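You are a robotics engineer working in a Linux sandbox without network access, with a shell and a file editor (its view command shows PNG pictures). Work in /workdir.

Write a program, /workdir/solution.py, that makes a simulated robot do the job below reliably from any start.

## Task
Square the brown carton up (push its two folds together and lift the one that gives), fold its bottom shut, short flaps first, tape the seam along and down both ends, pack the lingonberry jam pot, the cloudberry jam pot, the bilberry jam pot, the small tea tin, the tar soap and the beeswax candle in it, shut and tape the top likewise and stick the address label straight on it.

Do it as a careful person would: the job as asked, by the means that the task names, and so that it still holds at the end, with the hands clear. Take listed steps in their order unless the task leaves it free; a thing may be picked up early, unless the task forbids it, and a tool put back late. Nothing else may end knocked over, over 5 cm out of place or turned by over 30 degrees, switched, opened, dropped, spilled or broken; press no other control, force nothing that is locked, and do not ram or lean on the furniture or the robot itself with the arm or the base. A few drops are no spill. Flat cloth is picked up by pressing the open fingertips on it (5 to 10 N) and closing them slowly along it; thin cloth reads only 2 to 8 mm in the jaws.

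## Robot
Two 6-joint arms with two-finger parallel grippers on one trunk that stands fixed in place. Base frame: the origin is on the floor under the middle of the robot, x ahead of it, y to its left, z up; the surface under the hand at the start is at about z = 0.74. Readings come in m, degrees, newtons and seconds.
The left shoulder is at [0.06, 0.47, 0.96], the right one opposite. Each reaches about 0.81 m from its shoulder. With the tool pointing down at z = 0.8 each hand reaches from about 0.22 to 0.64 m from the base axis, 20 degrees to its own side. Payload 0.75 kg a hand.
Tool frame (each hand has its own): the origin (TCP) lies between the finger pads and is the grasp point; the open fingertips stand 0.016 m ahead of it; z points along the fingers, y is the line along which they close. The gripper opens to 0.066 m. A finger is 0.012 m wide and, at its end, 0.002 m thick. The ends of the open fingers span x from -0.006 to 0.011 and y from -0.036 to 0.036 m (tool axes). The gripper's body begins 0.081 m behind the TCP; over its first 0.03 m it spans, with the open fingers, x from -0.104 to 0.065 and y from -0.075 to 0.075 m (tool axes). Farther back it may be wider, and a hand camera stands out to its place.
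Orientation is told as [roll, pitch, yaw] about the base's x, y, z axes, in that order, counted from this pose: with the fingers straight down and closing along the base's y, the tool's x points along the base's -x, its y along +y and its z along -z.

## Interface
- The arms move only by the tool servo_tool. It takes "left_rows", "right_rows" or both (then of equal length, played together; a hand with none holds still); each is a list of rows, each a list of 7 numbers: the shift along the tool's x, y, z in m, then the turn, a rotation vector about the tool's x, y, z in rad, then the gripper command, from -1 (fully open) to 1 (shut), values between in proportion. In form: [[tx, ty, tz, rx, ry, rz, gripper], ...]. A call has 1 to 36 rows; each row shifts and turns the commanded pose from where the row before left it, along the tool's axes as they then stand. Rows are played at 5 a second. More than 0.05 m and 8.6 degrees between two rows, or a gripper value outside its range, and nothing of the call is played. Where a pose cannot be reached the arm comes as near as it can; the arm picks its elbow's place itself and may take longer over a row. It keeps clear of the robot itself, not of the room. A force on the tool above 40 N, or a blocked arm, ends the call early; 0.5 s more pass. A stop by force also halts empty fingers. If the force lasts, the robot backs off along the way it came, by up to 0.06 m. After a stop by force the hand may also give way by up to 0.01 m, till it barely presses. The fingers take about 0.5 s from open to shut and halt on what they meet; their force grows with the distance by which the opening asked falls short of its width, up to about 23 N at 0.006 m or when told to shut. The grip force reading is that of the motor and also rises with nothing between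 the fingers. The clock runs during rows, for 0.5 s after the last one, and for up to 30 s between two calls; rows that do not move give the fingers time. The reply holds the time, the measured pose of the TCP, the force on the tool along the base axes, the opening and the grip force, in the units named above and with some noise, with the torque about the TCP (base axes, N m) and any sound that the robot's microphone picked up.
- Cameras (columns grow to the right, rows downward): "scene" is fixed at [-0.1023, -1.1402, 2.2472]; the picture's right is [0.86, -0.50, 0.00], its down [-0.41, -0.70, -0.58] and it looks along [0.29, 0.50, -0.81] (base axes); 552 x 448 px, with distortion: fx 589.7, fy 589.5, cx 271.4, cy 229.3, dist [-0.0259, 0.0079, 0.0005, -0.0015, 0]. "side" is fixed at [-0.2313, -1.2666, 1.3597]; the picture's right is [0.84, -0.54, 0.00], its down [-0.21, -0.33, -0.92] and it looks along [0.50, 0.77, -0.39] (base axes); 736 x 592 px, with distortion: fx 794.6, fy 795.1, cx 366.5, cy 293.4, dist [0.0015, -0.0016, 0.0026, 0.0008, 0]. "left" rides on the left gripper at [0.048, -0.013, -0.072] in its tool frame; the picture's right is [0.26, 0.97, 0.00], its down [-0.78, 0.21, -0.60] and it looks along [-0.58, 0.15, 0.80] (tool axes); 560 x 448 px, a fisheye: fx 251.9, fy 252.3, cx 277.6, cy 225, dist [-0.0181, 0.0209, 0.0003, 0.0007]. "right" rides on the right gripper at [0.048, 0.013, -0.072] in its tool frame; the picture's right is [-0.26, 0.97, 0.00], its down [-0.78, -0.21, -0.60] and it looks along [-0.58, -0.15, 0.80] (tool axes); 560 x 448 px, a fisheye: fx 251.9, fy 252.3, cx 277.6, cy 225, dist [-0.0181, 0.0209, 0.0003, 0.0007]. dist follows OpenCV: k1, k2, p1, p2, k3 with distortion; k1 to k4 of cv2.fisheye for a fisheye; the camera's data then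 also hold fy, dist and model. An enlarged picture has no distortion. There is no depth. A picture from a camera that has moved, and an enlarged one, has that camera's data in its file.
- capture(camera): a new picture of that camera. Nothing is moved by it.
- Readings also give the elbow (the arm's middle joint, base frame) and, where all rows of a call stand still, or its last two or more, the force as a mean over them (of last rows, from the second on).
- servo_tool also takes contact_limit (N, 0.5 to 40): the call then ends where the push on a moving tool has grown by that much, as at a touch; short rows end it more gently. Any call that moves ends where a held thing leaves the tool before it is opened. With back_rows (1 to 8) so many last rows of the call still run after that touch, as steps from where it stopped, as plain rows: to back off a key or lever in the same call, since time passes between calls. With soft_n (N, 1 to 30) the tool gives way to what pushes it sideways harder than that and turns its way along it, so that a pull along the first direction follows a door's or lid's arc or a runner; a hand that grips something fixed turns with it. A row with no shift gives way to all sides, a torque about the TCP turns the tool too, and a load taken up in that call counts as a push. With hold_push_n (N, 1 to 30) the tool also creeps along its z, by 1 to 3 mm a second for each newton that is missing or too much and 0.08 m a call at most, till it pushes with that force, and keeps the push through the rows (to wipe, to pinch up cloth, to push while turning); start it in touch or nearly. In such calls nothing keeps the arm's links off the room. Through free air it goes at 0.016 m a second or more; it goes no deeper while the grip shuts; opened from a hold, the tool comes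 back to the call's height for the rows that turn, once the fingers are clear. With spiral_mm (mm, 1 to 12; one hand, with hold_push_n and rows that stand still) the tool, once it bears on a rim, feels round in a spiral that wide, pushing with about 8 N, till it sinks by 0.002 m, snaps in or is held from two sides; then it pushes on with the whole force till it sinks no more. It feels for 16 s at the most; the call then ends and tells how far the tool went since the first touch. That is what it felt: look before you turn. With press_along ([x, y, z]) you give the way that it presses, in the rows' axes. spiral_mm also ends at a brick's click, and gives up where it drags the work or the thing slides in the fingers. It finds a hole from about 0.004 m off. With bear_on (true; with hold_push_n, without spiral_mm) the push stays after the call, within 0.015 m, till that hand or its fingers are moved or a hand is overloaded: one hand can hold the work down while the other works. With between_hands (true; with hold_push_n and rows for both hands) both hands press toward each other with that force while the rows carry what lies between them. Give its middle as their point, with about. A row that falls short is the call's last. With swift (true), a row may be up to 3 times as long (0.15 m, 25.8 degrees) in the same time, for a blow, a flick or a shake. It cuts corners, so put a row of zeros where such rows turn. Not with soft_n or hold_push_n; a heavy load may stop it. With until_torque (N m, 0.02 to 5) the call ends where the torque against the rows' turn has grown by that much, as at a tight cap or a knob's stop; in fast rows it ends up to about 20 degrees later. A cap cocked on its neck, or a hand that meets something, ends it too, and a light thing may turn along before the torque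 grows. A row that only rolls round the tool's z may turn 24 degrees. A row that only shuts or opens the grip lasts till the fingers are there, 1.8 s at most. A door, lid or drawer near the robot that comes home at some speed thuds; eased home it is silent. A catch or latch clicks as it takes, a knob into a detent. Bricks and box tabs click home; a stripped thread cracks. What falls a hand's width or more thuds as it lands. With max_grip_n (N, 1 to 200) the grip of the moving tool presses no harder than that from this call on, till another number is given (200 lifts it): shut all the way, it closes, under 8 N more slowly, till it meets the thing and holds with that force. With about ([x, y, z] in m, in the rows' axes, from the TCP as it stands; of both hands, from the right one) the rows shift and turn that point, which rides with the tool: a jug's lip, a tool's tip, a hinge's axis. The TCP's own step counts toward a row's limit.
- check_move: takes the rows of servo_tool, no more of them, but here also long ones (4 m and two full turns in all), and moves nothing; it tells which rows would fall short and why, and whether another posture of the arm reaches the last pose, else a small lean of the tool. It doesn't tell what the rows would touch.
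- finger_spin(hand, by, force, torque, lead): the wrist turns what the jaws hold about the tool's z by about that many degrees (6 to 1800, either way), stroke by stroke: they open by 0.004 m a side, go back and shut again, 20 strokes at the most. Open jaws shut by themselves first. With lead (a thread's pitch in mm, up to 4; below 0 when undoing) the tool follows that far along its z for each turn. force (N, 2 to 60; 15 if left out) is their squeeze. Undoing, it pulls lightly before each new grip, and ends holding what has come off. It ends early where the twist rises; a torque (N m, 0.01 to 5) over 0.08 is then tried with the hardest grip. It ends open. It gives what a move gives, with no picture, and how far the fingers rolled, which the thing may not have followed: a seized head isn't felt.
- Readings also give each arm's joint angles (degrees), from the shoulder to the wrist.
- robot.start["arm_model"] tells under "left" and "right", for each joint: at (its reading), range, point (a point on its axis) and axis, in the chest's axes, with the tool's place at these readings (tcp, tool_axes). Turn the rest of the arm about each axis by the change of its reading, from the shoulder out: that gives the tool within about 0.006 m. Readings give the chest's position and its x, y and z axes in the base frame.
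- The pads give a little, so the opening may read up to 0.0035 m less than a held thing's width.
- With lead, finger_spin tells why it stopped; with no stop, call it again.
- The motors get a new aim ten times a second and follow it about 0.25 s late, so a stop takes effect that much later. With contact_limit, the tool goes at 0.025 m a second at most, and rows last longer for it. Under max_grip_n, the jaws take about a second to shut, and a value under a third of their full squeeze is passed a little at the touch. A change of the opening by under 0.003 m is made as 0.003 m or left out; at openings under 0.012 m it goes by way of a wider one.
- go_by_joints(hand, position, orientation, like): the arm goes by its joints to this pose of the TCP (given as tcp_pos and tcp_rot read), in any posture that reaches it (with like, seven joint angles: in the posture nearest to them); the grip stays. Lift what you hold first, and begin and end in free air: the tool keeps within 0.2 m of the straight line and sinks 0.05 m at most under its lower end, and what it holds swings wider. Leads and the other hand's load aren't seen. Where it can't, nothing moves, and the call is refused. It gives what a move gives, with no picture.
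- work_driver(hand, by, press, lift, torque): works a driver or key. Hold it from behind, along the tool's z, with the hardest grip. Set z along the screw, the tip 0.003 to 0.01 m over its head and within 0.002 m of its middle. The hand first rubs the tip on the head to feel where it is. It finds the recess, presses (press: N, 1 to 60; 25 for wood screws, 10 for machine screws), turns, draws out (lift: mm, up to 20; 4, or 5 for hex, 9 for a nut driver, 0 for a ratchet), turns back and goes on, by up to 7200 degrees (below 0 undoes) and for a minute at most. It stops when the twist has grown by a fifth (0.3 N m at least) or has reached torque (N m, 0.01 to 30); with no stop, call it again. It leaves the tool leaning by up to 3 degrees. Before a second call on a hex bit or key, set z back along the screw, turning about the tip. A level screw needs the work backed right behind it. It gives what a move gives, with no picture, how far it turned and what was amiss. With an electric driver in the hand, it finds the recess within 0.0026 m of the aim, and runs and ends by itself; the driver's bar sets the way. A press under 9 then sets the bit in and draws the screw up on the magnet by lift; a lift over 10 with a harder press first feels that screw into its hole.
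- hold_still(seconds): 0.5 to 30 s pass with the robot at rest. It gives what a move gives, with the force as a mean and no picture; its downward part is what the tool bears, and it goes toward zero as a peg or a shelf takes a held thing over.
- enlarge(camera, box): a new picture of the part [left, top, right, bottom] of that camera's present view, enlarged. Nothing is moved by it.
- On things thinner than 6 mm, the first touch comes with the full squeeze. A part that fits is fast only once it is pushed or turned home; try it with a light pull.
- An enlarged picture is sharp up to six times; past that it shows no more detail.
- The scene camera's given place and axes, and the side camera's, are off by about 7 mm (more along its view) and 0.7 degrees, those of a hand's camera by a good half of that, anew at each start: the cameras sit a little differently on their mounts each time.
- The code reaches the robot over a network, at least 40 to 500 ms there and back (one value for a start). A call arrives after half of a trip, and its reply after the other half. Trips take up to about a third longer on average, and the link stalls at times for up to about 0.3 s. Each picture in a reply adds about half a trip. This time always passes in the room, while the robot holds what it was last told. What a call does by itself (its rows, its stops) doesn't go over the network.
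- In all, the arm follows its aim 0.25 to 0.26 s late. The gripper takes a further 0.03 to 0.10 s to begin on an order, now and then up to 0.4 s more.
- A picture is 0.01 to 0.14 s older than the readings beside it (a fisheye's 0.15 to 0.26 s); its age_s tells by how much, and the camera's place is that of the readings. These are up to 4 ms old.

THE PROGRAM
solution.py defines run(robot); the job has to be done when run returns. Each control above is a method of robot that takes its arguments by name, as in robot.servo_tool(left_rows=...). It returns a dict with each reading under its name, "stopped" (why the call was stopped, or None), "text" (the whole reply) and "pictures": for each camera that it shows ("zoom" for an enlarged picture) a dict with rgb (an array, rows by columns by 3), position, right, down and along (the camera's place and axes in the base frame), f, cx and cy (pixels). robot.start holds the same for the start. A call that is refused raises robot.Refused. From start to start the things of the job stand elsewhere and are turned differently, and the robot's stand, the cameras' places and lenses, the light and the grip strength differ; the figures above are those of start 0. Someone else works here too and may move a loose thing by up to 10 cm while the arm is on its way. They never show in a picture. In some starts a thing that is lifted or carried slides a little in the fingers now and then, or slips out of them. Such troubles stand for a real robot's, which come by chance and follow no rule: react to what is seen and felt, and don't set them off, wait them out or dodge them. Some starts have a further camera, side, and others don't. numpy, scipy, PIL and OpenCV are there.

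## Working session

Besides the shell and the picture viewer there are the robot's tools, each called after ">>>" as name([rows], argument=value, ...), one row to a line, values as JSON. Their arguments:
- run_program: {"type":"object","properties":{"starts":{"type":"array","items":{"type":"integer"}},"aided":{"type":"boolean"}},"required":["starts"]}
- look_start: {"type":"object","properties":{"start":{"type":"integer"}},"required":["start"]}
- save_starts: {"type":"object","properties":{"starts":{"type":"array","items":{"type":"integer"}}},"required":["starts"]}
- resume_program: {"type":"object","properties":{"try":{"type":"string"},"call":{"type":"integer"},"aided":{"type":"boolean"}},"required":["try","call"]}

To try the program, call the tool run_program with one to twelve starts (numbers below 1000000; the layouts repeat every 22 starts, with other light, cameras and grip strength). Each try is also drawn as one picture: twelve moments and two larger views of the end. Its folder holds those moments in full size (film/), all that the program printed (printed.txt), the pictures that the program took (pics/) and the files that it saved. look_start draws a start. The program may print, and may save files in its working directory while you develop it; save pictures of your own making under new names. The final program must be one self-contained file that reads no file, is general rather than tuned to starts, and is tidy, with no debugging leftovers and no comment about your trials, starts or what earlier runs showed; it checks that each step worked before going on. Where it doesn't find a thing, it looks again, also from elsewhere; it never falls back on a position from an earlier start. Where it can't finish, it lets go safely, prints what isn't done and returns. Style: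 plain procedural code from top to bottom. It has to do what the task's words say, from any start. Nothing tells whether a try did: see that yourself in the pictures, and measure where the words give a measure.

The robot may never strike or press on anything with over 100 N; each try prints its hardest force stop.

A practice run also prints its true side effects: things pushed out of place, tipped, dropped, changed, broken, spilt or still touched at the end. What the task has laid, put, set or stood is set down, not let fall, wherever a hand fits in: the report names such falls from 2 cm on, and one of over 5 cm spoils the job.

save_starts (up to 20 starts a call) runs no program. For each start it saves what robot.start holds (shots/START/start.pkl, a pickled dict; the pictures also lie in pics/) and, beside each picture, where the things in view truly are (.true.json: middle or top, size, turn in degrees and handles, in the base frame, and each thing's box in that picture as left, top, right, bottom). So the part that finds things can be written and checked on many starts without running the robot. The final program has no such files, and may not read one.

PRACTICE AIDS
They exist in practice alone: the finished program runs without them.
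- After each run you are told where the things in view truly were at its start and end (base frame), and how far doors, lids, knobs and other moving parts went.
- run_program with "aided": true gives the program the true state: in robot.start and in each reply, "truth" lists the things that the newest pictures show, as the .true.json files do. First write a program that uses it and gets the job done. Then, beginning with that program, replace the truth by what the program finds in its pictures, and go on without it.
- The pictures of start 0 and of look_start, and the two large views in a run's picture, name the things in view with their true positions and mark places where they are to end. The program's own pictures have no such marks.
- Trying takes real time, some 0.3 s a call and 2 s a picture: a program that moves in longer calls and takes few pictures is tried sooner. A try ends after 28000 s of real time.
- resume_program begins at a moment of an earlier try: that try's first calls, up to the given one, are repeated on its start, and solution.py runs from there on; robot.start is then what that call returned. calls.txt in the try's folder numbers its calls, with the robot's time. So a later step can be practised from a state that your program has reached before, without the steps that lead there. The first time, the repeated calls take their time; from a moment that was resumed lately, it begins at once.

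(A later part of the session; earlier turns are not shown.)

>>> run_program(starts=[66,67,68,69,70,71,72,73,74,75,76])

```text
start 66: the program ran to its end; ended at 1050 s after 557 calls; force stops 0; side effects: parcel right top is still touched; picture: runs/098_start66/film.png
truly, at the start (base frame, m): lingonberry jam pot middle [0.489, -0.037, 0.771], turned 61.0 degrees; brown carton inside top [0.466, -0.408, 0.818], turned -84.0 degrees; cloudberry jam pot middle [0.441, 0.077, 0.771], turned 95.0 degrees; bilberry jam pot middle [0.554, -0.177, 0.771], turned 4.0 degrees; small tea tin middle [0.429, -0.203, 0.774], turned 118.0 degrees; tar soap middle [0.326, 0.108, 0.753], turned 143.0 degrees; beeswax candle middle [0.387, -0.046, 0.769], turned 60.0 degrees; address label middle [0.599, -0.046, 0.815], turned -94.0 degrees; brown carton left bottom flap middle [0.423, -0.383, 0.748], turned to 0.0 degrees (shut 90.0, open 0.0); brown carton front bottom flap middle [0.422, -0.413, 0.742], turned to 0.0 degrees (shut 90.0, open 0.0); brown carton back bottom flap middle [0.437, -0.562, 0.751], turned to 0.0 degrees (shut 90.0, open 0.0); brown carton left wall middle [0.505, -0.374, 0.748], turned to 2.0 degrees (shut 90.0, open 0.0); brown carton right bottom flap middle [0.444, -0.592, 0.744], turned to -0.0 degrees (shut 90.0, open 0.0); brown carton back wall middle [0.523, -0.553, 0.751], turned to 178.0 degrees (shut 90.0, open 0.0); brown carton left top flap middle [0.587, -0.366, 0.748], turned to 0.0 degrees (shut 90.0, open 0.0); label feeder middle [0.625, -0.048, 0.777], turned -94.0 degrees
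truly, at the end (base frame, m): brown carton middle [0.432, -0.459, 0.868], turned -98.0 degrees; lingonberry jam pot middle [0.305, -0.456, 0.841], turned 168.0 degrees; brown carton inside top [0.355, -0.495, 0.847], turned -98.0 degrees; cloudberry jam pot middle [0.309, -0.434, 0.788], turned -158.0 degrees; bilberry jam pot middle [0.309, -0.387, 0.818], turned 159.0 degrees; small tea tin middle [0.373, -0.432, 0.79], turned -72.0 degrees; tar soap middle [0.41, -0.447, 0.794], turned 87.0 degrees; beeswax candle middle [0.345, -0.46, 0.819], turned -53.0 degrees; address label middle [0.599, -0.046, 0.815], turned -94.0 degrees; brown carton right top flap middle [0.349, -0.447, 1.017], turned to -40.5 degrees (shut 90.0, open 0.0); brown carton right wall middle [0.349, -0.503, 0.964], turned to 87.6 degrees (shut 90.0, open 0.0); brown carton right bottom flap middle [0.35, -0.527, 0.91], turned to 89.7 degrees (shut 90.0, open 0.0); brown carton back top flap middle [0.278, -0.379, 0.902], turned to -0.3 degrees (shut 90.0, open 0.0); brown carton back wall middle [0.278, -0.458, 0.865], turned to 92.4 degrees (shut 90.0, open 0.0); brown carton back bottom flap middle [0.316, -0.502, 0.847], turned to 90.0 degrees (shut 90.0, open 0.0); brown carton front bottom flap middle [0.394, -0.502, 0.846], turned to 90.0 degrees (shut 90.0, open 0.0)
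truly, parts that move: brown carton left bottom flap turns from 90 (shut) to 0 (open) degrees: 0 at the start, 0 to 106 on the way, 89.7 at the end; brown carton front bottom flap turns from 90 (shut) to 0 (open) degrees: 0 at the start, -1.8 to 90.3 on the way, 90 at the end; brown carton back bottom flap turns from 90 (shut) to 0 (open) degrees: 0 at the start, -4.5 to 90.3 on the way, 90 at the end; brown carton left wall turns from 90 (shut) to 0 (open) degrees: 2 at the start, 2 to 135 on the way, 87.4 at the end; brown carton right bottom flap turns from 90 (shut) to 0 (open) degrees: -0 at the start, -0 to 108.3 on the way, 89.7 at the end; brown carton back wall turns from 90 (shut) to 0 (open) degrees: 178 at the start, 45 to 178 on the way, 92.4 at the end; brown carton left top flap turns from 90 (shut) to 0 (open) degrees: 0 at the start, 0 to 0.8 on the way, 0.7 at the end; brown carton front top flap turns from 90 (shut) to 0 (open) degrees: 0 at the start, -8.5 to 0.7 on the way, -1.1 at the end
Stopped: the box is not seen to stand. Not done: folding its top shut, taping its top, labelling it.

start 67: the program ran to its end; ended at 1647 s after 877 calls; force stops 7, the hardest at 55 N; side effects: none; picture: runs/098_start67/film.png
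truly, at the start (base frame, m): brown carton middle [0.45, -0.275, 0.742], turned -90.0 degrees; lingonberry jam pot middle [0.496, -0.118, 0.771], turned -60.0 degrees; brown carton inside top [0.408, -0.275, 0.818], turned -90.0 degrees; cloudberry jam pot middle [0.36, 0.163, 0.771], turned -85.0 degrees; bilberry jam pot middle [0.488, 0.052, 0.771], turned -6.0 degrees; small tea tin middle [0.408, -0.104, 0.774], turned 112.0 degrees; tar soap middle [0.363, 0.079, 0.753], turned 65.0 degrees; beeswax candle middle [0.442, -0.015, 0.769], turned 81.0 degrees; address label middle [0.605, -0.02, 0.815], turned -90.0 degrees; brown carton back bottom flap middle [0.364, -0.425, 0.751], turned to 0.0 degrees (shut 90.0, open 0.0); brown carton front bottom flap middle [0.364, -0.275, 0.742], turned to 0.0 degrees (shut 90.0, open 0.0); brown carton left bottom flap middle [0.368, -0.245, 0.748], turned to 0.0 degrees (shut 90.0, open 0.0); brown carton back wall middle [0.45, -0.425, 0.751], turned to 178.0 degrees (shut 90.0, open 0.0); brown carton left wall middle [0.45, -0.245, 0.748], turned to 2.0 degrees (shut 90.0, open 0.0); brown carton right bottom flap middle [0.368, -0.455, 0.744], turned to -0.0 degrees (shut 90.0, open 0.0); brown carton right wall middle [0.45, -0.455, 0.744], turned to 2.0 degrees (shut 90.0, open 0.0)
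truly, at the end (base frame, m): brown carton middle [0.351, -0.189, 0.79], turned 1.0 degrees; lingonberry jam pot middle [0.424, -0.294, 0.779], turned -103.0 degrees; brown carton inside top [0.351, -0.266, 0.748], turned 1.0 degrees; cloudberry jam pot middle [0.28, -0.299, 0.779], turned 153.0 degrees; bilberry jam pot middle [0.42, -0.234, 0.779], turned 137.0 degrees; small tea tin middle [0.276, -0.236, 0.781], turned -153.0 degrees; tar soap middle [0.349, -0.231, 0.756], turned 91.0 degrees; beeswax candle middle [0.352, -0.298, 0.772], turned -25.0 degrees; address label middle [0.351, -0.258, 0.84], turned -90.0 degrees; brown carton back top flap middle [0.358, -0.305, 0.838], turned to 90.3 degrees (shut 90.0, open 0.0); brown carton back wall middle [0.358, -0.343, 0.79], turned to 92.5 degrees (shut 90.0, open 0.0); brown carton right top flap middle [0.423, -0.267, 0.834], turned to 90.0 degrees (shut 90.0, open 0.0); brown carton left top flap middle [0.286, -0.265, 0.834], turned to 90.0 degrees (shut 90.0, open 0.0); brown carton front top flap middle [0.351, -0.228, 0.838], turned to 90.3 degrees (shut 90.0, open 0.0); brown carton right wall middle [0.461, -0.265, 0.79], turned to 87.5 degrees (shut 90.0, open 0.0); brown carton left wall middle [0.248, -0.267, 0.79], turned to 87.5 degrees (shut 90.0, open 0.0)
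truly, parts that move: brown carton back bottom flap turns from 90 (shut) to 0 (open) degrees: 0 at the start, -6.5 to 90.3 on the way, 90 at the end; brown carton front bottom flap turns from 90 (shut) to 0 (open) degrees: 0 at the start, -0.8 to 90.3 on the way, 90 at the end; brown carton left bottom flap turns from 90 (shut) to 0 (open) degrees: 0 at the start, 0 to 108.9 on the way, 89.7 at the end; brown carton back wall turns from 90 (shut) to 0 (open) degrees: 178 at the start, 45 to 178 on the way, 92.5 at the end; brown carton left wall turns from 90 (shut) to 0 (open) degrees: 2 at the start, 2 to 102.1 on the way, 87.5 at the end; brown carton right bottom flap turns from 90 (shut) to 0 (open) degrees: -0 at the start, -0 to 111.7 on the way, 89.7 at the end; brown carton right wall turns from 90 (shut) to 0 (open) degrees: 2 at the start, 2 to 135 on the way, 87.5 at the end; brown carton back top flap turns from 90 (shut) to 0 (open) degrees: 0 at the start, -4.8 to 90.3 on the way, 90.3 at the end
The box is packed, taped and labelled.

start 68: the program ran to its end; ended at 1565 s after 805 calls; force stops 1, the hardest at 40 N; side effects: none; picture: runs/098_start68/film.png
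truly, at the start (base frame, m): brown carton middle [0.341, -0.328, 0.742], turned -5.0 degrees; lingonberry jam pot middle [0.535, -0.13, 0.771], turned -99.0 degrees; brown carton inside top [0.337, -0.37, 0.818], turned -5.0 degrees; cloudberry jam pot middle [0.344, -0.113, 0.771], turned -146.0 degrees; bilberry jam pot middle [0.382, -0.026, 0.771], turned -110.0 degrees; small tea tin middle [0.3, 0.042, 0.774], turned 50.0 degrees; tar soap middle [0.398, 0.157, 0.753], turned 53.0 degrees; beeswax candle middle [0.415, 0.076, 0.769], turned -7.0 degrees; address label middle [0.51, -0.022, 0.815], turned -89.0 degrees; brown carton left wall middle [0.311, -0.325, 0.748], turned to 2.0 degrees (shut 90.0, open 0.0); label feeder middle [0.536, -0.021, 0.777], turned -89.0 degrees; brown carton left top flap middle [0.317, -0.243, 0.748], turned to 0.0 degrees (shut 90.0, open 0.0); brown carton front top flap middle [0.348, -0.242, 0.742], turned to 0.0 degrees (shut 90.0, open 0.0); brown carton left bottom flap middle [0.304, -0.408, 0.748], turned to 0.0 degrees (shut 90.0, open 0.0); brown carton front bottom flap middle [0.334, -0.414, 0.742], turned to 0.0 degrees (shut 90.0, open 0.0); brown carton back wall middle [0.49, -0.34, 0.751], turned to 178.0 degrees (shut 90.0, open 0.0)
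truly, at the end (base frame, m): brown carton middle [0.349, -0.041, 0.79], turned -6.0 degrees; lingonberry jam pot middle [0.404, -0.159, 0.779], turned -147.0 degrees; brown carton inside top [0.34, -0.117, 0.748], turned -6.0 degrees; cloudberry jam pot middle [0.273, -0.139, 0.779], turned -51.0 degrees; bilberry jam pot middle [0.414, -0.097, 0.779], turned 75.0 degrees; small tea tin middle [0.267, -0.072, 0.781], turned 115.0 degrees; tar soap middle [0.345, -0.084, 0.756], turned 83.0 degrees; beeswax candle middle [0.341, -0.15, 0.772], turned -120.0 degrees; address label middle [0.511, -0.021, 0.817], turned -89.0 degrees; red tape gun middle [0.42, -0.636, 0.769], turned 19.0 degrees; brown carton back top flap middle [0.343, -0.156, 0.838], turned to 90.3 degrees (shut 90.0, open 0.0); brown carton back wall middle [0.338, -0.194, 0.79], turned to 92.6 degrees (shut 90.0, open 0.0); brown carton right top flap middle [0.412, -0.127, 0.834], turned to 90.0 degrees (shut 90.0, open 0.0); brown carton left top flap middle [0.276, -0.109, 0.834], turned to 90.0 degrees (shut 90.0, open 0.0); carton leaflet middle [0.719, -0.353, 0.873], turned -94.0 degrees; brown carton right wall middle [0.45, -0.13, 0.79], turned to 87.4 degrees (shut 90.0, open 0.0)
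truly, parts that move: brown carton left wall turns from 90 (shut) to 0 (open) degrees: 2 at the start, 2 to 98.9 on the way, 87.4 at the end; brown carton left top flap turns from 90 (shut) to 0 (open) degrees: 0 at the start, 0 to 108.6 on the way, 90 at the end; brown carton front top flap turns from 90 (shut) to 0 (open) degrees: 0 at the start, -7.7 to 90.3 on the way, 90.3 at the end; brown carton left bottom flap turns from 90 (shut) to 0 (open) degrees: 0 at the start, 0 to 110 on the way, 89.7 at the end; brown carton front bottom flap turns from 90 (shut) to 0 (open) degrees: 0 at the start, -12.4 to 90.3 on the way, 90 at the end; brown carton back wall turns from 90 (shut) to 0 (open) degrees: 178 at the start, 47 to 178 on the way, 92.6 at the end; brown carton back bottom flap turns from 90 (shut) to 0 (open) degrees: 0 at the start, -5.1 to 90.3 on the way, 90 at the end; brown carton right bottom flap turns from 90 (shut) to 0 (open) degrees: -0 at the start, -0.1 to 112 on the way, 89.7 at the end
Stopped: the tape does not take on the seam. Not done: taping its top, labelling it.

start 69: the program ran to its end; ended at 1490 s after 731 calls; force stops 1, the hardest at 40 N; side effects: none; picture: runs/098_start69/film.png
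truly, at the start (base frame, m): brown carton middle [0.45, -0.275, 0.742], turned -90.0 degrees; lingonberry jam pot middle [0.488, 0.156, 0.771], turned -55.0 degrees; brown carton inside top [0.408, -0.275, 0.818], turned -90.0 degrees; cloudberry jam pot middle [0.369, -0.004, 0.771], turned 160.0 degrees; bilberry jam pot middle [0.458, -0.093, 0.771], turned 82.0 degrees; small tea tin middle [0.301, -0.117, 0.774], turned 110.0 degrees; tar soap middle [0.607, -0.183, 0.753], turned 93.0 degrees; beeswax candle middle [0.289, 0.017, 0.769], turned -17.0 degrees; address label middle [0.605, -0.02, 0.815], turned -90.0 degrees; brown carton back bottom flap middle [0.364, -0.425, 0.751], turned to 0.0 degrees (shut 90.0, open 0.0); brown carton back wall middle [0.45, -0.425, 0.751], turned to 178.0 degrees (shut 90.0, open 0.0); brown carton front bottom flap middle [0.364, -0.275, 0.742], turned to 0.0 degrees (shut 90.0, open 0.0); brown carton left bottom flap middle [0.368, -0.245, 0.748], turned to 0.0 degrees (shut 90.0, open 0.0); brown carton right bottom flap middle [0.368, -0.455, 0.744], turned to -0.0 degrees (shut 90.0, open 0.0); brown carton left wall middle [0.45, -0.245, 0.748], turned to 2.0 degrees (shut 90.0, open 0.0); brown carton right wall middle [0.45, -0.455, 0.744], turned to 2.0 degrees (shut 90.0, open 0.0)
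truly, at the end (base frame, m): brown carton middle [0.366, -0.188, 0.79], turned 0.0 degrees; lingonberry jam pot middle [0.436, -0.296, 0.779], turned -176.0 degrees; brown carton inside top [0.366, -0.265, 0.748], turned 0.0 degrees; cloudberry jam pot middle [0.296, -0.295, 0.779], turned 36.0 degrees; bilberry jam pot middle [0.437, -0.231, 0.779], turned 155.0 degrees; small tea tin middle [0.289, -0.23, 0.781], turned -131.0 degrees; tar soap middle [0.366, -0.232, 0.756], turned 90.0 degrees; beeswax candle middle [0.367, -0.295, 0.772], turned -81.0 degrees; address label middle [0.363, -0.263, 0.84], turned -91.0 degrees; brown carton back top flap middle [0.373, -0.303, 0.838], turned to 90.3 degrees (shut 90.0, open 0.0); brown carton back wall middle [0.373, -0.341, 0.79], turned to 92.5 degrees (shut 90.0, open 0.0); brown carton left top flap middle [0.301, -0.264, 0.834], turned to 90.0 degrees (shut 90.0, open 0.0); brown carton right top flap middle [0.438, -0.266, 0.834], turned to 90.0 degrees (shut 90.0, open 0.0); brown carton front top flap middle [0.366, -0.226, 0.838], turned to 90.3 degrees (shut 90.0, open 0.0); brown carton left wall middle [0.263, -0.265, 0.79], turned to 87.4 degrees (shut 90.0, open 0.0); brown carton back bottom flap middle [0.373, -0.303, 0.742], turned to 90.0 degrees (shut 90.0, open 0.0)
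truly, parts that move: brown carton back bottom flap turns from 90 (shut) to 0 (open) degrees: 0 at the start, -6.4 to 90.3 on the way, 90 at the end; brown carton back wall turns from 90 (shut) to 0 (open) degrees: 178 at the start, 47.7 to 178 on the way, 92.5 at the end; brown carton front bottom flap turns from 90 (shut) to 0 (open) degrees: 0 at the start, -2 to 90.3 on the way, 90 at the end; brown carton left bottom flap turns from 90 (shut) to 0 (open) degrees: 0 at the start, 0 to 105.8 on the way, 89.7 at the end; brown carton right bottom flap turns from 90 (shut) to 0 (open) degrees: -0 at the start, -0 to 108.5 on the way, 89.7 at the end; brown carton left wall turns from 90 (shut) to 0 (open) degrees: 2 at the start, 2 to 98.1 on the way, 87.4 at the end; brown carton right wall turns from 90 (shut) to 0 (open) degrees: 2 at the start, 2 to 132.3 on the way, 87.4 at the end; brown carton back top flap turns from 90 (shut) to 0 (open) degrees: 0 at the start, -6.8 to 90.3 on the way, 90.3 at the end
The box is packed, taped and labelled.

start 70: the program ran to its end; ended at 1502 s after 765 calls; force stops 4, the hardest at 44 N; side effects: none; picture: runs/098_start70/film.png
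truly, at the start (base frame, m): brown carton middle [0.429, -0.24, 0.742], turned -86.0 degrees; lingonberry jam pot middle [0.429, 0.048, 0.771], turned 14.0 degrees; brown carton inside top [0.387, -0.243, 0.818], turned -86.0 degrees; cloudberry jam pot middle [0.343, 0.161, 0.771], turned -66.0 degrees; bilberry jam pot middle [0.479, 0.16, 0.771], turned 138.0 degrees; small tea tin middle [0.445, 0.278, 0.774], turned 19.0 degrees; tar soap middle [0.314, 0.086, 0.753], turned -7.0 degrees; beeswax candle middle [0.415, -0.06, 0.769], turned -37.0 degrees; address label middle [0.545, 0.032, 0.815], turned -110.0 degrees; brown carton left wall middle [0.427, -0.21, 0.748], turned to 2.0 degrees (shut 90.0, open 0.0); brown carton left bottom flap middle [0.345, -0.215, 0.748], turned to 0.0 degrees (shut 90.0, open 0.0); brown carton front bottom flap middle [0.343, -0.245, 0.742], turned to 0.0 degrees (shut 90.0, open 0.0); brown carton back wall middle [0.439, -0.39, 0.751], turned to 178.0 degrees (shut 90.0, open 0.0); brown carton back bottom flap middle [0.353, -0.395, 0.751], turned to 0.0 degrees (shut 90.0, open 0.0); brown carton left top flap middle [0.509, -0.205, 0.748], turned to 0.0 degrees (shut 90.0, open 0.0); brown carton front top flap middle [0.515, -0.234, 0.742], turned to 0.0 degrees (shut 90.0, open 0.0)
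truly, at the end (base frame, m): brown carton middle [0.4, -0.051, 0.79], turned -19.0 degrees; lingonberry jam pot middle [0.432, -0.176, 0.779], turned 6.0 degrees; brown carton inside top [0.375, -0.123, 0.748], turned -19.0 degrees; cloudberry jam pot middle [0.296, -0.131, 0.779], turned 64.0 degrees; bilberry jam pot middle [0.451, -0.115, 0.779], turned -153.0 degrees; small tea tin middle [0.315, -0.063, 0.781], turned 78.0 degrees; tar soap middle [0.388, -0.089, 0.756], turned 71.0 degrees; beeswax candle middle [0.365, -0.156, 0.772], turned -119.0 degrees; address label middle [0.546, 0.03, 0.815], turned -109.0 degrees; brown carton back top flap middle [0.355, -0.198, 0.876], turned to 0.1 degrees (shut 90.0, open 0.0); red tape gun middle [0.494, -0.611, 0.769], turned 10.0 degrees; brown carton back wall middle [0.355, -0.198, 0.79], turned to 92.6 degrees (shut 90.0, open 0.0); brown carton right top flap middle [0.444, -0.149, 0.847], turned to 70.7 degrees (shut 90.0, open 0.0); brown carton front top flap middle [0.397, -0.06, 0.875], turned to 15.2 degrees (shut 90.0, open 0.0); brown carton right wall middle [0.478, -0.16, 0.79], turned to 87.4 degrees (shut 90.0, open 0.0); brown carton left top flap middle [0.313, -0.1, 0.835], turned to 88.0 degrees (shut 90.0, open 0.0)
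truly, parts that move: brown carton left wall turns from 90 (shut) to 0 (open) degrees: 2 at the start, 2 to 102.8 on the way, 87.4 at the end; brown carton left bottom flap turns from 90 (shut) to 0 (open) degrees: 0 at the start, 0 to 107.1 on the way, 89.7 at the end; brown carton front bottom flap turns from 90 (shut) to 0 (open) degrees: 0 at the start, -8.8 to 90.3 on the way, 90 at the end; brown carton back wall turns from 90 (shut) to 0 (open) degrees: 178 at the start, 45 to 178 on the way, 92.6 at the end; brown carton back bottom flap turns from 90 (shut) to 0 (open) degrees: 0 at the start, -6.2 to 90.3 on the way, 90 at the end; brown carton left top flap turns from 90 (shut) to 0 (open) degrees: 0 at the start, 0 to 107.7 on the way, 88 at the end; brown carton front top flap turns from 90 (shut) to 0 (open) degrees: 0 at the start, -8 to 31.1 on the way, 15.2 at the end; brown carton right bottom flap turns from 90 (shut) to 0 (open) degrees: -0 at the start, -0 to 110.6 on the way, 89.7 at the end
Stopped: the flaps could not be shut. Not done: folding its top shut, taping its top, labelling it.

start 71: the program ran to its end; ended at 781 s after 414 calls; force stops 2, the hardest at 40 N; side effects: none; picture: runs/098_start71/film.png
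truly, at the start (base frame, m): brown carton middle [0.456, -0.353, 0.742], turned -82.0 degrees; lingonberry jam pot middle [0.462, -0.161, 0.771], turned -124.0 degrees; brown carton inside top [0.414, -0.359, 0.818], turned -82.0 degrees; cloudberry jam pot middle [0.561, -0.165, 0.771], turned -90.0 degrees; bilberry jam pot middle [0.244, -0.092, 0.771], turned -14.0 degrees; small tea tin middle [0.365, -0.082, 0.774], turned -53.0 degrees; tar soap middle [0.44, -0.055, 0.753], turned 93.0 degrees; beeswax candle middle [0.272, -0.015, 0.769], turned -156.0 degrees; address label middle [0.544, -0.024, 0.815], turned -70.0 degrees; label feeder middle [0.568, -0.015, 0.777], turned -70.0 degrees; brown carton left bottom flap middle [0.37, -0.334, 0.748], turned to 0.0 degrees (shut 90.0, open 0.0); brown carton front bottom flap middle [0.37, -0.364, 0.742], turned to 0.0 degrees (shut 90.0, open 0.0); brown carton back bottom flap middle [0.39, -0.513, 0.751], turned to 0.0 degrees (shut 90.0, open 0.0); brown carton left wall middle [0.452, -0.323, 0.748], turned to 2.0 degrees (shut 90.0, open 0.0); brown carton right bottom flap middle [0.398, -0.542, 0.744], turned to -0.0 degrees (shut 90.0, open 0.0); brown carton back wall middle [0.476, -0.502, 0.751], turned to 178.0 degrees (shut 90.0, open 0.0)
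truly, at the end (base frame, m): brown carton middle [0.371, -0.172, 0.79], turned -1.0 degrees; lingonberry jam pot middle [0.575, -0.84, 0.771], turned 176.0 degrees; brown carton inside top [0.37, -0.249, 0.748], turned -1.0 degrees; cloudberry jam pot middle [0.642, -0.724, 0.771], turned -166.0 degrees; bilberry jam pot middle [0.308, -0.964, 0.771], turned -100.0 degrees; small tea tin middle [0.446, -0.895, 0.774], turned -114.0 degrees; tar soap middle [0.263, -0.597, 0.753], turned 75.0 degrees; beeswax candle middle [0.305, -0.697, 0.769], turned -154.0 degrees; address label middle [0.544, -0.024, 0.815], turned -70.0 degrees; brown carton back top flap middle [0.376, -0.323, 0.876], turned to 4.1 degrees (shut 90.0, open 0.0); brown carton left top flap middle [0.267, -0.247, 0.872], turned to 0.8 degrees (shut 90.0, open 0.0); brown carton back wall middle [0.376, -0.326, 0.79], turned to 92.6 degrees (shut 90.0, open 0.0); brown carton right top flap middle [0.48, -0.25, 0.872], turned to -0.0 degrees (shut 90.0, open 0.0); brown carton front top flap middle [0.371, -0.172, 0.877], turned to -0.3 degrees (shut 90.0, open 0.0); brown carton left wall middle [0.267, -0.247, 0.79], turned to 87.4 degrees (shut 90.0, open 0.0); brown carton back bottom flap middle [0.376, -0.287, 0.742], turned to 90.1 degrees (shut 90.0, open 0.0)
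truly, parts that move: brown carton left bottom flap turns from 90 (shut) to 0 (open) degrees: 0 at the start, 0 to 103.5 on the way, 89.8 at the end; brown carton front bottom flap turns from 90 (shut) to 0 (open) degrees: 0 at the start, -2.2 to 90.3 on the way, 89.9 at the end; brown carton back bottom flap turns from 90 (shut) to 0 (open) degrees: 0 at the start, -5.7 to 90.3 on the way, 90.1 at the end; brown carton left wall turns from 90 (shut) to 0 (open) degrees: 2 at the start, 2 to 98.2 on the way, 87.4 at the end; brown carton right bottom flap turns from 90 (shut) to 0 (open) degrees: -0 at the start, -0 to 108.1 on the way, 89.9 at the end; brown carton back wall turns from 90 (shut) to 0 (open) degrees: 178 at the start, 50.3 to 178 on the way, 92.6 at the end; brown carton right wall turns from 90 (shut) to 0 (open) degrees: 2 at the start, 2 to 129.7 on the way, 87.4 at the end; brown carton right top flap turns from 90 (shut) to 0 (open) degrees: -0 at the start, -0.1 to -0 on the way, -0 at the end
Stopped: the lingonberry jam pot is not packed. Not done: packing it, folding its top shut, taping its top, labelling it.

start 72: the program ran to its end; ended at 1667 s after 745 calls; force stops 0; side effects: none; picture: runs/098_start72/film.png
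truly, at the start (base frame, m): brown carton middle [0.454, -0.194, 0.742], turned -81.0 degrees; lingonberry jam pot middle [0.519, 0.018, 0.771], turned 106.0 degrees; brown carton inside top [0.412, -0.201, 0.818], turned -81.0 degrees; cloudberry jam pot middle [0.662, 0.246, 0.771], turned 95.0 degrees; bilberry jam pot middle [0.448, 0.33, 0.771], turned 3.0 degrees; small tea tin middle [0.493, 0.252, 0.774], turned -31.0 degrees; tar soap middle [0.501, 0.158, 0.753], turned 158.0 degrees; beeswax candle middle [0.319, 0.101, 0.769], turned 174.0 degrees; address label middle [0.601, 0.139, 0.815], turned -101.0 degrees; brown carton left bottom flap middle [0.367, -0.177, 0.748], turned to 0.0 degrees (shut 90.0, open 0.0); brown carton front bottom flap middle [0.368, -0.208, 0.742], turned to 0.0 degrees (shut 90.0, open 0.0); brown carton left wall middle [0.449, -0.165, 0.748], turned to 2.0 degrees (shut 90.0, open 0.0); brown carton back bottom flap middle [0.392, -0.356, 0.751], turned to 0.0 degrees (shut 90.0, open 0.0); brown carton left top flap middle [0.53, -0.152, 0.748], turned to 0.0 degrees (shut 90.0, open 0.0); brown carton front top flap middle [0.539, -0.181, 0.742], turned to 0.0 degrees (shut 90.0, open 0.0); brown carton back wall middle [0.477, -0.342, 0.751], turned to 178.0 degrees (shut 90.0, open 0.0)
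truly, at the end (base frame, m): brown carton middle [0.404, -0.022, 0.79], turned -7.0 degrees; lingonberry jam pot middle [0.458, -0.138, 0.779], turned 55.0 degrees; brown carton inside top [0.395, -0.098, 0.748], turned -7.0 degrees; cloudberry jam pot middle [0.323, -0.124, 0.779], turned -93.0 degrees; bilberry jam pot middle [0.468, -0.073, 0.779], turned 40.0 degrees; small tea tin middle [0.324, -0.052, 0.781], turned -1.0 degrees; tar soap middle [0.399, -0.064, 0.756], turned -97.0 degrees; beeswax candle middle [0.393, -0.125, 0.772], turned 167.0 degrees; address label middle [0.402, -0.097, 0.84], turned -96.0 degrees; red tape gun middle [0.519, -0.556, 0.769], turned 9.0 degrees; brown carton back wall middle [0.392, -0.175, 0.79], turned to 92.5 degrees (shut 90.0, open 0.0); brown carton back top flap middle [0.397, -0.137, 0.838], turned to 90.3 degrees (shut 90.0, open 0.0); label feeder middle [0.627, 0.134, 0.777], turned -101.0 degrees; brown carton right top flap middle [0.466, -0.108, 0.834], turned to 90.0 degrees (shut 90.0, open 0.0); brown carton front top flap middle [0.4, -0.06, 0.838], turned to 90.2 degrees (shut 90.0, open 0.0); brown carton left top flap middle [0.33, -0.089, 0.834], turned to 90.0 degrees (shut 90.0, open 0.0)
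truly, parts that move: brown carton left bottom flap turns from 90 (shut) to 0 (open) degrees: 0 at the start, 0 to 107.9 on the way, 89.7 at the end; brown carton front bottom flap turns from 90 (shut) to 0 (open) degrees: 0 at the start, -1.6 to 90.3 on the way, 90 at the end; brown carton left wall turns from 90 (shut) to 0 (open) degrees: 2 at the start, 2 to 135 on the way, 87.5 at the end; brown carton back bottom flap turns from 90 (shut) to 0 (open) degrees: 0 at the start, -5.7 to 90.3 on the way, 90 at the end; brown carton left top flap turns from 90 (shut) to 0 (open) degrees: 0 at the start, 0 to 108.1 on the way, 90 at the end; brown carton front top flap turns from 90 (shut) to 0 (open) degrees: 0 at the start, -7.3 to 90.3 on the way, 90.2 at the end; brown carton back wall turns from 90 (shut) to 0 (open) degrees: 178 at the start, 45 to 178 on the way, 92.5 at the end; brown carton right bottom flap turns from 90 (shut) to 0 (open) degrees: -0 at the start, -0 to 110.2 on the way, 89.7 at the end
The box is packed, taped and labelled.

start 73: the program ran to its end; ended at 1748 s after 845 calls; force stops 0; side effects: none; picture: runs/098_start73/film.png
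truly, at the start (base frame, m): brown carton middle [0.395, -0.415, 0.742], turned -92.0 degrees; lingonberry jam pot middle [0.465, -0.197, 0.771], turned 5.0 degrees; brown carton inside top [0.353, -0.414, 0.818], turned -92.0 degrees; cloudberry jam pot middle [0.6, -0.277, 0.771], turned -68.0 degrees; bilberry jam pot middle [0.453, 0.089, 0.771], turned -16.0 degrees; small tea tin middle [0.267, -0.016, 0.774], turned 75.0 degrees; tar soap middle [0.348, -0.15, 0.753], turned 77.0 degrees; beeswax candle middle [0.365, -0.012, 0.769], turned -91.0 degrees; address label middle [0.582, -0.067, 0.815], turned -108.0 degrees; brown carton left bottom flap middle [0.314, -0.382, 0.748], turned to 0.0 degrees (shut 90.0, open 0.0); brown carton left wall middle [0.396, -0.385, 0.748], turned to 2.0 degrees (shut 90.0, open 0.0); brown carton front bottom flap middle [0.308, -0.412, 0.742], turned to 0.0 degrees (shut 90.0, open 0.0); brown carton left top flap middle [0.478, -0.389, 0.748], turned to 0.0 degrees (shut 90.0, open 0.0); brown carton back bottom flap middle [0.302, -0.562, 0.751], turned to 0.0 degrees (shut 90.0, open 0.0); brown carton front top flap middle [0.481, -0.419, 0.742], turned to 0.0 degrees (shut 90.0, open 0.0); brown carton back wall middle [0.388, -0.565, 0.751], turned to 178.0 degrees (shut 90.0, open 0.0)
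truly, at the end (base frame, m): brown carton middle [0.373, -0.186, 0.79], turned 1.0 degrees; lingonberry jam pot middle [0.437, -0.297, 0.779], turned -39.0 degrees; brown carton inside top [0.374, -0.263, 0.748], turned 1.0 degrees; cloudberry jam pot middle [0.298, -0.296, 0.779], turned -89.0 degrees; bilberry jam pot middle [0.442, -0.228, 0.779], turned 28.0 degrees; small tea tin middle [0.297, -0.23, 0.781], turned 86.0 degrees; tar soap middle [0.374, -0.23, 0.756], turned -90.0 degrees; beeswax candle middle [0.374, -0.299, 0.772], turned 164.0 degrees; address label middle [0.367, -0.264, 0.84], turned -89.0 degrees; brown carton back top flap middle [0.381, -0.301, 0.838], turned to 90.3 degrees (shut 90.0, open 0.0); brown carton back wall middle [0.381, -0.339, 0.79], turned to 92.6 degrees (shut 90.0, open 0.0); brown carton left top flap middle [0.308, -0.262, 0.834], turned to 90.0 degrees (shut 90.0, open 0.0); brown carton right top flap middle [0.446, -0.263, 0.834], turned to 90.0 degrees (shut 90.0, open 0.0); brown carton front top flap middle [0.373, -0.224, 0.838], turned to 90.3 degrees (shut 90.0, open 0.0); brown carton left wall middle [0.27, -0.264, 0.79], turned to 87.4 degrees (shut 90.0, open 0.0); brown carton back bottom flap middle [0.381, -0.301, 0.742], turned to 90.0 degrees (shut 90.0, open 0.0)
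truly, parts that move: brown carton left bottom flap turns from 90 (shut) to 0 (open) degrees: 0 at the start, 0 to 107.3 on the way, 89.7 at the end; brown carton left wall turns from 90 (shut) to 0 (open) degrees: 2 at the start, 2 to 101.9 on the way, 87.4 at the end; brown carton front bottom flap turns from 90 (shut) to 0 (open) degrees: 0 at the start, -1.4 to 90.3 on the way, 90 at the end; brown carton left top flap turns from 90 (shut) to 0 (open) degrees: 0 at the start, 0 to 107.9 on the way, 90 at the end; brown carton back bottom flap turns from 90 (shut) to 0 (open) degrees: 0 at the start, -4.7 to 90.3 on the way, 90 at the end; brown carton front top flap turns from 90 (shut) to 0 (open) degrees: 0 at the start, -7.7 to 90.3 on the way, 90.3 at the end; brown carton back wall turns from 90 (shut) to 0 (open) degrees: 178 at the start, 45 to 178 on the way, 92.6 at the end; brown carton right wall turns from 90 (shut) to 0 (open) degrees: 2 at the start, 2 to 135 on the way, 87.4 at the end
The box is packed, taped and labelled.

start 74: the program ran to its end; ended at 1358 s after 691 calls; force stops 1, the hardest at 40 N; side effects: none; picture: runs/098_start74/film.png
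truly, at the start (base frame, m): brown carton middle [0.485, -0.349, 0.742], turned -88.0 degrees; lingonberry jam pot middle [0.513, 0.073, 0.771], turned -123.0 degrees; brown carton inside top [0.443, -0.351, 0.818], turned -88.0 degrees; cloudberry jam pot middle [0.487, -0.115, 0.771], turned 52.0 degrees; bilberry jam pot middle [0.356, 0.177, 0.771], turned 168.0 degrees; small tea tin middle [0.507, -0.029, 0.774], turned -132.0 degrees; tar soap middle [0.381, 0.001, 0.753], turned 27.0 degrees; beeswax candle middle [0.397, -0.099, 0.769], turned -47.0 degrees; address label middle [0.605, -0.02, 0.815], turned -90.0 degrees; brown carton left bottom flap middle [0.401, -0.322, 0.748], turned to 0.0 degrees (shut 90.0, open 0.0); brown carton front bottom flap middle [0.398, -0.353, 0.742], turned to 0.0 degrees (shut 90.0, open 0.0); brown carton left wall middle [0.484, -0.319, 0.748], turned to 2.0 degrees (shut 90.0, open 0.0); brown carton left top flap middle [0.566, -0.316, 0.748], turned to 0.0 degrees (shut 90.0, open 0.0); brown carton back bottom flap middle [0.404, -0.502, 0.751], turned to 0.0 degrees (shut 90.0, open 0.0); brown carton front top flap middle [0.571, -0.346, 0.742], turned to 0.0 degrees (shut 90.0, open 0.0)
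truly, at the end (base frame, m): brown carton middle [0.392, -0.04, 0.79], turned -9.0 degrees; lingonberry jam pot middle [0.442, -0.158, 0.779], turned 109.0 degrees; brown carton inside top [0.38, -0.116, 0.748], turned -9.0 degrees; cloudberry jam pot middle [0.305, -0.14, 0.779], turned -51.0 degrees; bilberry jam pot middle [0.452, -0.093, 0.779], turned -140.0 degrees; small tea tin middle [0.313, -0.071, 0.781], turned -54.0 degrees; tar soap middle [0.387, -0.079, 0.756], turned 81.0 degrees; beeswax candle middle [0.375, -0.151, 0.772], turned -102.0 degrees; address label middle [0.605, -0.02, 0.815], turned -90.0 degrees; brown carton back top flap middle [0.381, -0.156, 0.846], turned to 78.3 degrees (shut 90.0, open 0.0); brown carton back wall middle [0.375, -0.193, 0.79], turned to 92.6 degrees (shut 90.0, open 0.0); brown carton right top flap middle [0.451, -0.128, 0.835], turned to 89.4 degrees (shut 90.0, open 0.0); red tape gun middle [0.533, -0.742, 0.769], turned 36.0 degrees; brown carton left top flap middle [0.316, -0.104, 0.835], turned to 89.4 degrees (shut 90.0, open 0.0); brown carton back bottom flap middle [0.381, -0.155, 0.742], turned to 90.0 degrees (shut 90.0, open 0.0); brown carton front top flap middle [0.386, -0.077, 0.846], turned to 78.4 degrees (shut 90.0, open 0.0)
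truly, parts that move: brown carton left bottom flap turns from 90 (shut) to 0 (open) degrees: 0 at the start, 0 to 105 on the way, 89.7 at the end; brown carton front bottom flap turns from 90 (shut) to 0 (open) degrees: 0 at the start, -1.3 to 90.3 on the way, 90 at the end; brown carton left wall turns from 90 (shut) to 0 (open) degrees: 2 at the start, 2 to 98.5 on the way, 87.4 at the end; brown carton left top flap turns from 90 (shut) to 0 (open) degrees: 0 at the start, -0.1 to 107.1 on the way, 89.4 at the end; brown carton back bottom flap turns from 90 (shut) to 0 (open) degrees: 0 at the start, -4.8 to 90.3 on the way, 90 at the end; brown carton front top flap turns from 90 (shut) to 0 (open) degrees: 0 at the start, -8.7 to 90.3 on the way, 78.4 at the end; brown carton right bottom flap turns from 90 (shut) to 0 (open) degrees: -0 at the start, -0 to 108.5 on the way, 89.7 at the end; brown carton back wall turns from 90 (shut) to 0 (open) degrees: 178 at the start, 46.5 to 178 on the way, 92.6 at the end
Stopped: the tape does not take on the seam. Not done: taping its top, labelling it.

start 75: the program ran to its end; ended at 1576 s after 701 calls; force stops 0; side effects: none; picture: runs/098_start75/film.png
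truly, at the start (base frame, m): brown carton middle [0.448, -0.206, 0.742], turned -69.0 degrees; lingonberry jam pot middle [0.614, -0.045, 0.771], turned -141.0 degrees; brown carton inside top [0.409, -0.221, 0.818], turned -69.0 degrees; cloudberry jam pot middle [0.404, 0.085, 0.771], turned 140.0 degrees; bilberry jam pot middle [0.515, 0.242, 0.771], turned -14.0 degrees; small tea tin middle [0.416, 0.276, 0.774], turned -126.0 degrees; tar soap middle [0.399, -0.024, 0.753], turned -167.0 degrees; beeswax candle middle [0.315, 0.12, 0.769], turned 53.0 degrees; address label middle [0.643, 0.073, 0.815], turned -79.0 degrees; brown carton left bottom flap middle [0.36, -0.208, 0.748], turned to 0.0 degrees (shut 90.0, open 0.0); brown carton front bottom flap middle [0.367, -0.237, 0.742], turned to 0.0 degrees (shut 90.0, open 0.0); brown carton left wall middle [0.437, -0.178, 0.748], turned to 2.0 degrees (shut 90.0, open 0.0); brown carton left top flap middle [0.514, -0.148, 0.748], turned to 0.0 degrees (shut 90.0, open 0.0); brown carton front top flap middle [0.528, -0.175, 0.742], turned to 0.0 degrees (shut 90.0, open 0.0); brown carton back bottom flap middle [0.422, -0.377, 0.751], turned to 0.0 degrees (shut 90.0, open 0.0); brown carton back wall middle [0.502, -0.346, 0.751], turned to 178.0 degrees (shut 90.0, open 0.0)
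truly, at the end (base frame, m): brown carton middle [0.386, -0.03, 0.79], turned -6.0 degrees; lingonberry jam pot middle [0.441, -0.145, 0.779], turned 36.0 degrees; brown carton inside top [0.378, -0.106, 0.748], turned -6.0 degrees; cloudberry jam pot middle [0.306, -0.132, 0.779], turned 43.0 degrees; bilberry jam pot middle [0.454, -0.081, 0.779], turned -1.0 degrees; small tea tin middle [0.306, -0.065, 0.781], turned -51.0 degrees; tar soap middle [0.381, -0.075, 0.756], turned -97.0 degrees; beeswax candle middle [0.374, -0.137, 0.772], turned 76.0 degrees; address label middle [0.385, -0.104, 0.84], turned -94.0 degrees; red tape gun middle [0.515, -0.591, 0.769], turned -13.0 degrees; brown carton back wall middle [0.375, -0.183, 0.79], turned to 92.5 degrees (shut 90.0, open 0.0); brown carton back top flap middle [0.38, -0.145, 0.838], turned to 90.3 degrees (shut 90.0, open 0.0); brown carton right top flap middle [0.449, -0.115, 0.834], turned to 90.0 degrees (shut 90.0, open 0.0); brown carton left top flap middle [0.313, -0.097, 0.834], turned to 90.0 degrees (shut 90.0, open 0.0); brown carton front top flap middle [0.382, -0.068, 0.838], turned to 90.2 degrees (shut 90.0, open 0.0)
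truly, parts that move: brown carton left bottom flap turns from 90 (shut) to 0 (open) degrees: 0 at the start, 0 to 109.1 on the way, 89.7 at the end; brown carton front bottom flap turns from 90 (shut) to 0 (open) degrees: 0 at the start, 0 to 90.3 on the way, 90 at the end; brown carton left wall turns from 90 (shut) to 0 (open) degrees: 2 at the start, 2 to 102.6 on the way, 87.5 at the end; brown carton left top flap turns from 90 (shut) to 0 (open) degrees: 0 at the start, 0 to 107.8 on the way, 90 at the end; brown carton front top flap turns from 90 (shut) to 0 (open) degrees: 0 at the start, -8 to 90.3 on the way, 90.2 at the end; brown carton back bottom flap turns from 90 (shut) to 0 (open) degrees: 0 at the start, -5.4 to 90.3 on the way, 90 at the end; brown carton back wall turns from 90 (shut) to 0 (open) degrees: 178 at the start, 45 to 178 on the way, 92.5 at the end; brown carton right bottom flap turns from 90 (shut) to 0 (open) degrees: -0 at the start, -0 to 111.6 on the way, 89.7 at the end
The box is packed, taped and labelled.

start 76: the program ran to its end; ended at 1449 s after 741 calls; force stops 2, the hardest at 42 N; side effects: none; picture: runs/098_start76/film.png
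truly, at the start (base frame, m): brown carton middle [0.468, -0.327, 0.742], turned -92.0 degrees; lingonberry jam pot middle [0.441, -0.063, 0.771], turned 91.0 degrees; brown carton inside top [0.426, -0.326, 0.818], turned -92.0 degrees; cloudberry jam pot middle [0.511, -0.127, 0.771], turned -101.0 degrees; bilberry jam pot middle [0.44, 0.072, 0.771], turned 144.0 degrees; small tea tin middle [0.35, -0.033, 0.774], turned 145.0 degrees; tar soap middle [0.348, -0.129, 0.753], turned -102.0 degrees; beeswax candle middle [0.351, 0.092, 0.769], turned -152.0 degrees; address label middle [0.618, -0.112, 0.815], turned -84.0 degrees; brown carton front bottom flap middle [0.382, -0.324, 0.742], turned to 0.0 degrees (shut 90.0, open 0.0); brown carton left bottom flap middle [0.387, -0.294, 0.748], turned to 0.0 degrees (shut 90.0, open 0.0); brown carton back bottom flap middle [0.377, -0.474, 0.751], turned to 0.0 degrees (shut 90.0, open 0.0); brown carton left wall middle [0.469, -0.297, 0.748], turned to 2.0 degrees (shut 90.0, open 0.0); brown carton right bottom flap middle [0.38, -0.504, 0.744], turned to -0.0 degrees (shut 90.0, open 0.0); brown carton back wall middle [0.464, -0.477, 0.751], turned to 178.0 degrees (shut 90.0, open 0.0); brown carton right wall middle [0.463, -0.507, 0.744], turned to 2.0 degrees (shut 90.0, open 0.0)
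truly, at the end (base frame, m): brown carton middle [0.365, -0.188, 0.79], turned 0.0 degrees; lingonberry jam pot middle [0.432, -0.295, 0.779], turned 33.0 degrees; brown carton inside top [0.365, -0.264, 0.748], turned 0.0 degrees; cloudberry jam pot middle [0.296, -0.296, 0.779], turned 153.0 degrees; bilberry jam pot middle [0.432, -0.229, 0.779], turned -151.0 degrees; small tea tin middle [0.288, -0.233, 0.781], turned 172.0 degrees; tar soap middle [0.364, -0.231, 0.756], turned 90.0 degrees; beeswax candle middle [0.367, -0.296, 0.772], turned -138.0 degrees; address label middle [0.37, -0.261, 0.84], turned -89.0 degrees; brown carton back top flap middle [0.372, -0.303, 0.838], turned to 90.3 degrees (shut 90.0, open 0.0); brown carton back wall middle [0.372, -0.341, 0.79], turned to 92.5 degrees (shut 90.0, open 0.0); brown carton left top flap middle [0.3, -0.263, 0.834], turned to 90.0 degrees (shut 90.0, open 0.0); brown carton right top flap middle [0.437, -0.265, 0.834], turned to 90.0 degrees (shut 90.0, open 0.0); brown carton front top flap middle [0.365, -0.226, 0.838], turned to 90.2 degrees (shut 90.0, open 0.0); brown carton left wall middle [0.262, -0.265, 0.79], turned to 87.5 degrees (shut 90.0, open 0.0); brown carton back bottom flap middle [0.372, -0.303, 0.742], turned to 90.0 degrees (shut 90.0, open 0.0)
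truly, parts that move: brown carton front bottom flap turns from 90 (shut) to 0 (open) degrees: 0 at the start, -1.7 to 90.3 on the way, 90 at the end; brown carton left bottom flap turns from 90 (shut) to 0 (open) degrees: 0 at the start, 0 to 107.6 on the way, 89.7 at the end; brown carton back bottom flap turns from 90 (shut) to 0 (open) degrees: 0 at the start, -8.1 to 90.3 on the way, 90 at the end; brown carton left wall turns from 90 (shut) to 0 (open) degrees: 2 at the start, 2 to 135 on the way, 87.5 at the end; brown carton right bottom flap turns from 90 (shut) to 0 (open) degrees: -0 at the start, -0 to 109.3 on the way, 89.7 at the end; brown carton back wall turns from 90 (shut) to 0 (open) degrees: 178 at the start, 45 to 178 on the way, 92.5 at the end; brown carton right wall turns from 90 (shut) to 0 (open) degrees: 2 at the start, 2 to 135 on the way, 87.5 at the end; brown carton back top flap turns from 90 (shut) to 0 (open) degrees: 0 at the start, -6.6 to 90.3 on the way, 90.3 at the end
The box is packed, taped and labelled.
```

```bash
cd /workdir; cp solution.py dev/final_098.py; cp -r src src_098; grep -n "log(\|peek" src/*.py | grep -v "np.log" | cut -c1-220; ls runs/098_start66 runs/098_start66/film; ls runs/098_start66/pics | wc -l
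```

```text
src/b_see.py:3:COLOURS = {  # ranges of log(red / green), log(green / blue) and log brightness
src/b_zfind.py:152:            log('   toppled?', name, radius, rating, state, support)
src/b_zfind.py:167:    log('   supports', {name[:6]: round(float(v[1]), 2) for name, v in found.items()})
src/b_zfind.py:239:    log('   good', name, state, round(support, 2))
src/b_zfind.py:256:        log('  ', name, state, round(support, 2))
src/b_zfind.py:273:    log('  ', name, state, round(support, 2))
src/b_zfind.py:293:        log('   tube', state, round(support, 2))
src/b_zfind.py:321:        log('   box', state, round(support, 2))
src/c_goods.py:232:    log('nudge', name, plan and plan[2])
src/c_goods.py:340:        log('   blocked in the box', name)
src/c_goods.py:350:        peek(LOW)
src/d_carton.py:241:    peek_carton()
src/d_carton.py:430:    peek(height)
src/d_carton.py:432:    peek(height)
src/d_carton.py:447:    peek(height)
src/d_carton.py:457:    peek(height)
src/e_tape.py:107:    peek_roller()
src/e_tape.py:118:    peek_roller()
src/e_tape.py:125:    peek_roller()
src/e_tape.py:135:        peek_roller()
src/e_tape.py:136:        log('wall', side, taken, lean, farther)
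src/e_tape.py:151:        peek_roller()
src/e_tape.py:155:                log('   top found', step, (roller_place() * 1000).round())
src/e_tape.py:177:            log('   top at', (roller_place() * 1000).round(), count)
src/e_tape.py:186:        peek_roller()
src/e_tape.py:200:        log('cut low', 'snap' in S['heard'])
src/e_tape.py:202:        log('cut', 'snap' in S['heard'])
src/e_tape.py:228:    log('wall at', wall - LONG, across)
src/e_tape.py:231:    peek_roller()
src/e_tape.py:233:    peek_roller()
src/e_tape.py:236:    peek_roller()
src/f_flip.py:30:    log('rolls', rolls)
src/f_flip.py:37:        peek(0.15)
src/g_label.py:57:    log('push box', hand, c, length)
src/g_label.py:90:    peek_label()
src/g_label.py:98:    log('   label on feeder', state, support)
src/g_label.py:108:        log('label plan', plan)
src/g_label.py:123:            log('   pinched', gap(hand))
src/g_label.py:141:    peek_label(hand)
src/g_label.py:144:    peek_label(hand)
src/g_label.py:152:    log('   stuck', state, support)
runs/098_start66:
calls.txt
film
film.png
pics
printed.txt
solution.py

runs/098_start66/film:
00_0s.png
01_61s.png
02_89s.png
03_128s.png
04_189s.png
05_267s.png
06_331s.png
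07_461s.png
08_634s.png
09_834s.png
10_925s.png
11_1050s.png
170
```

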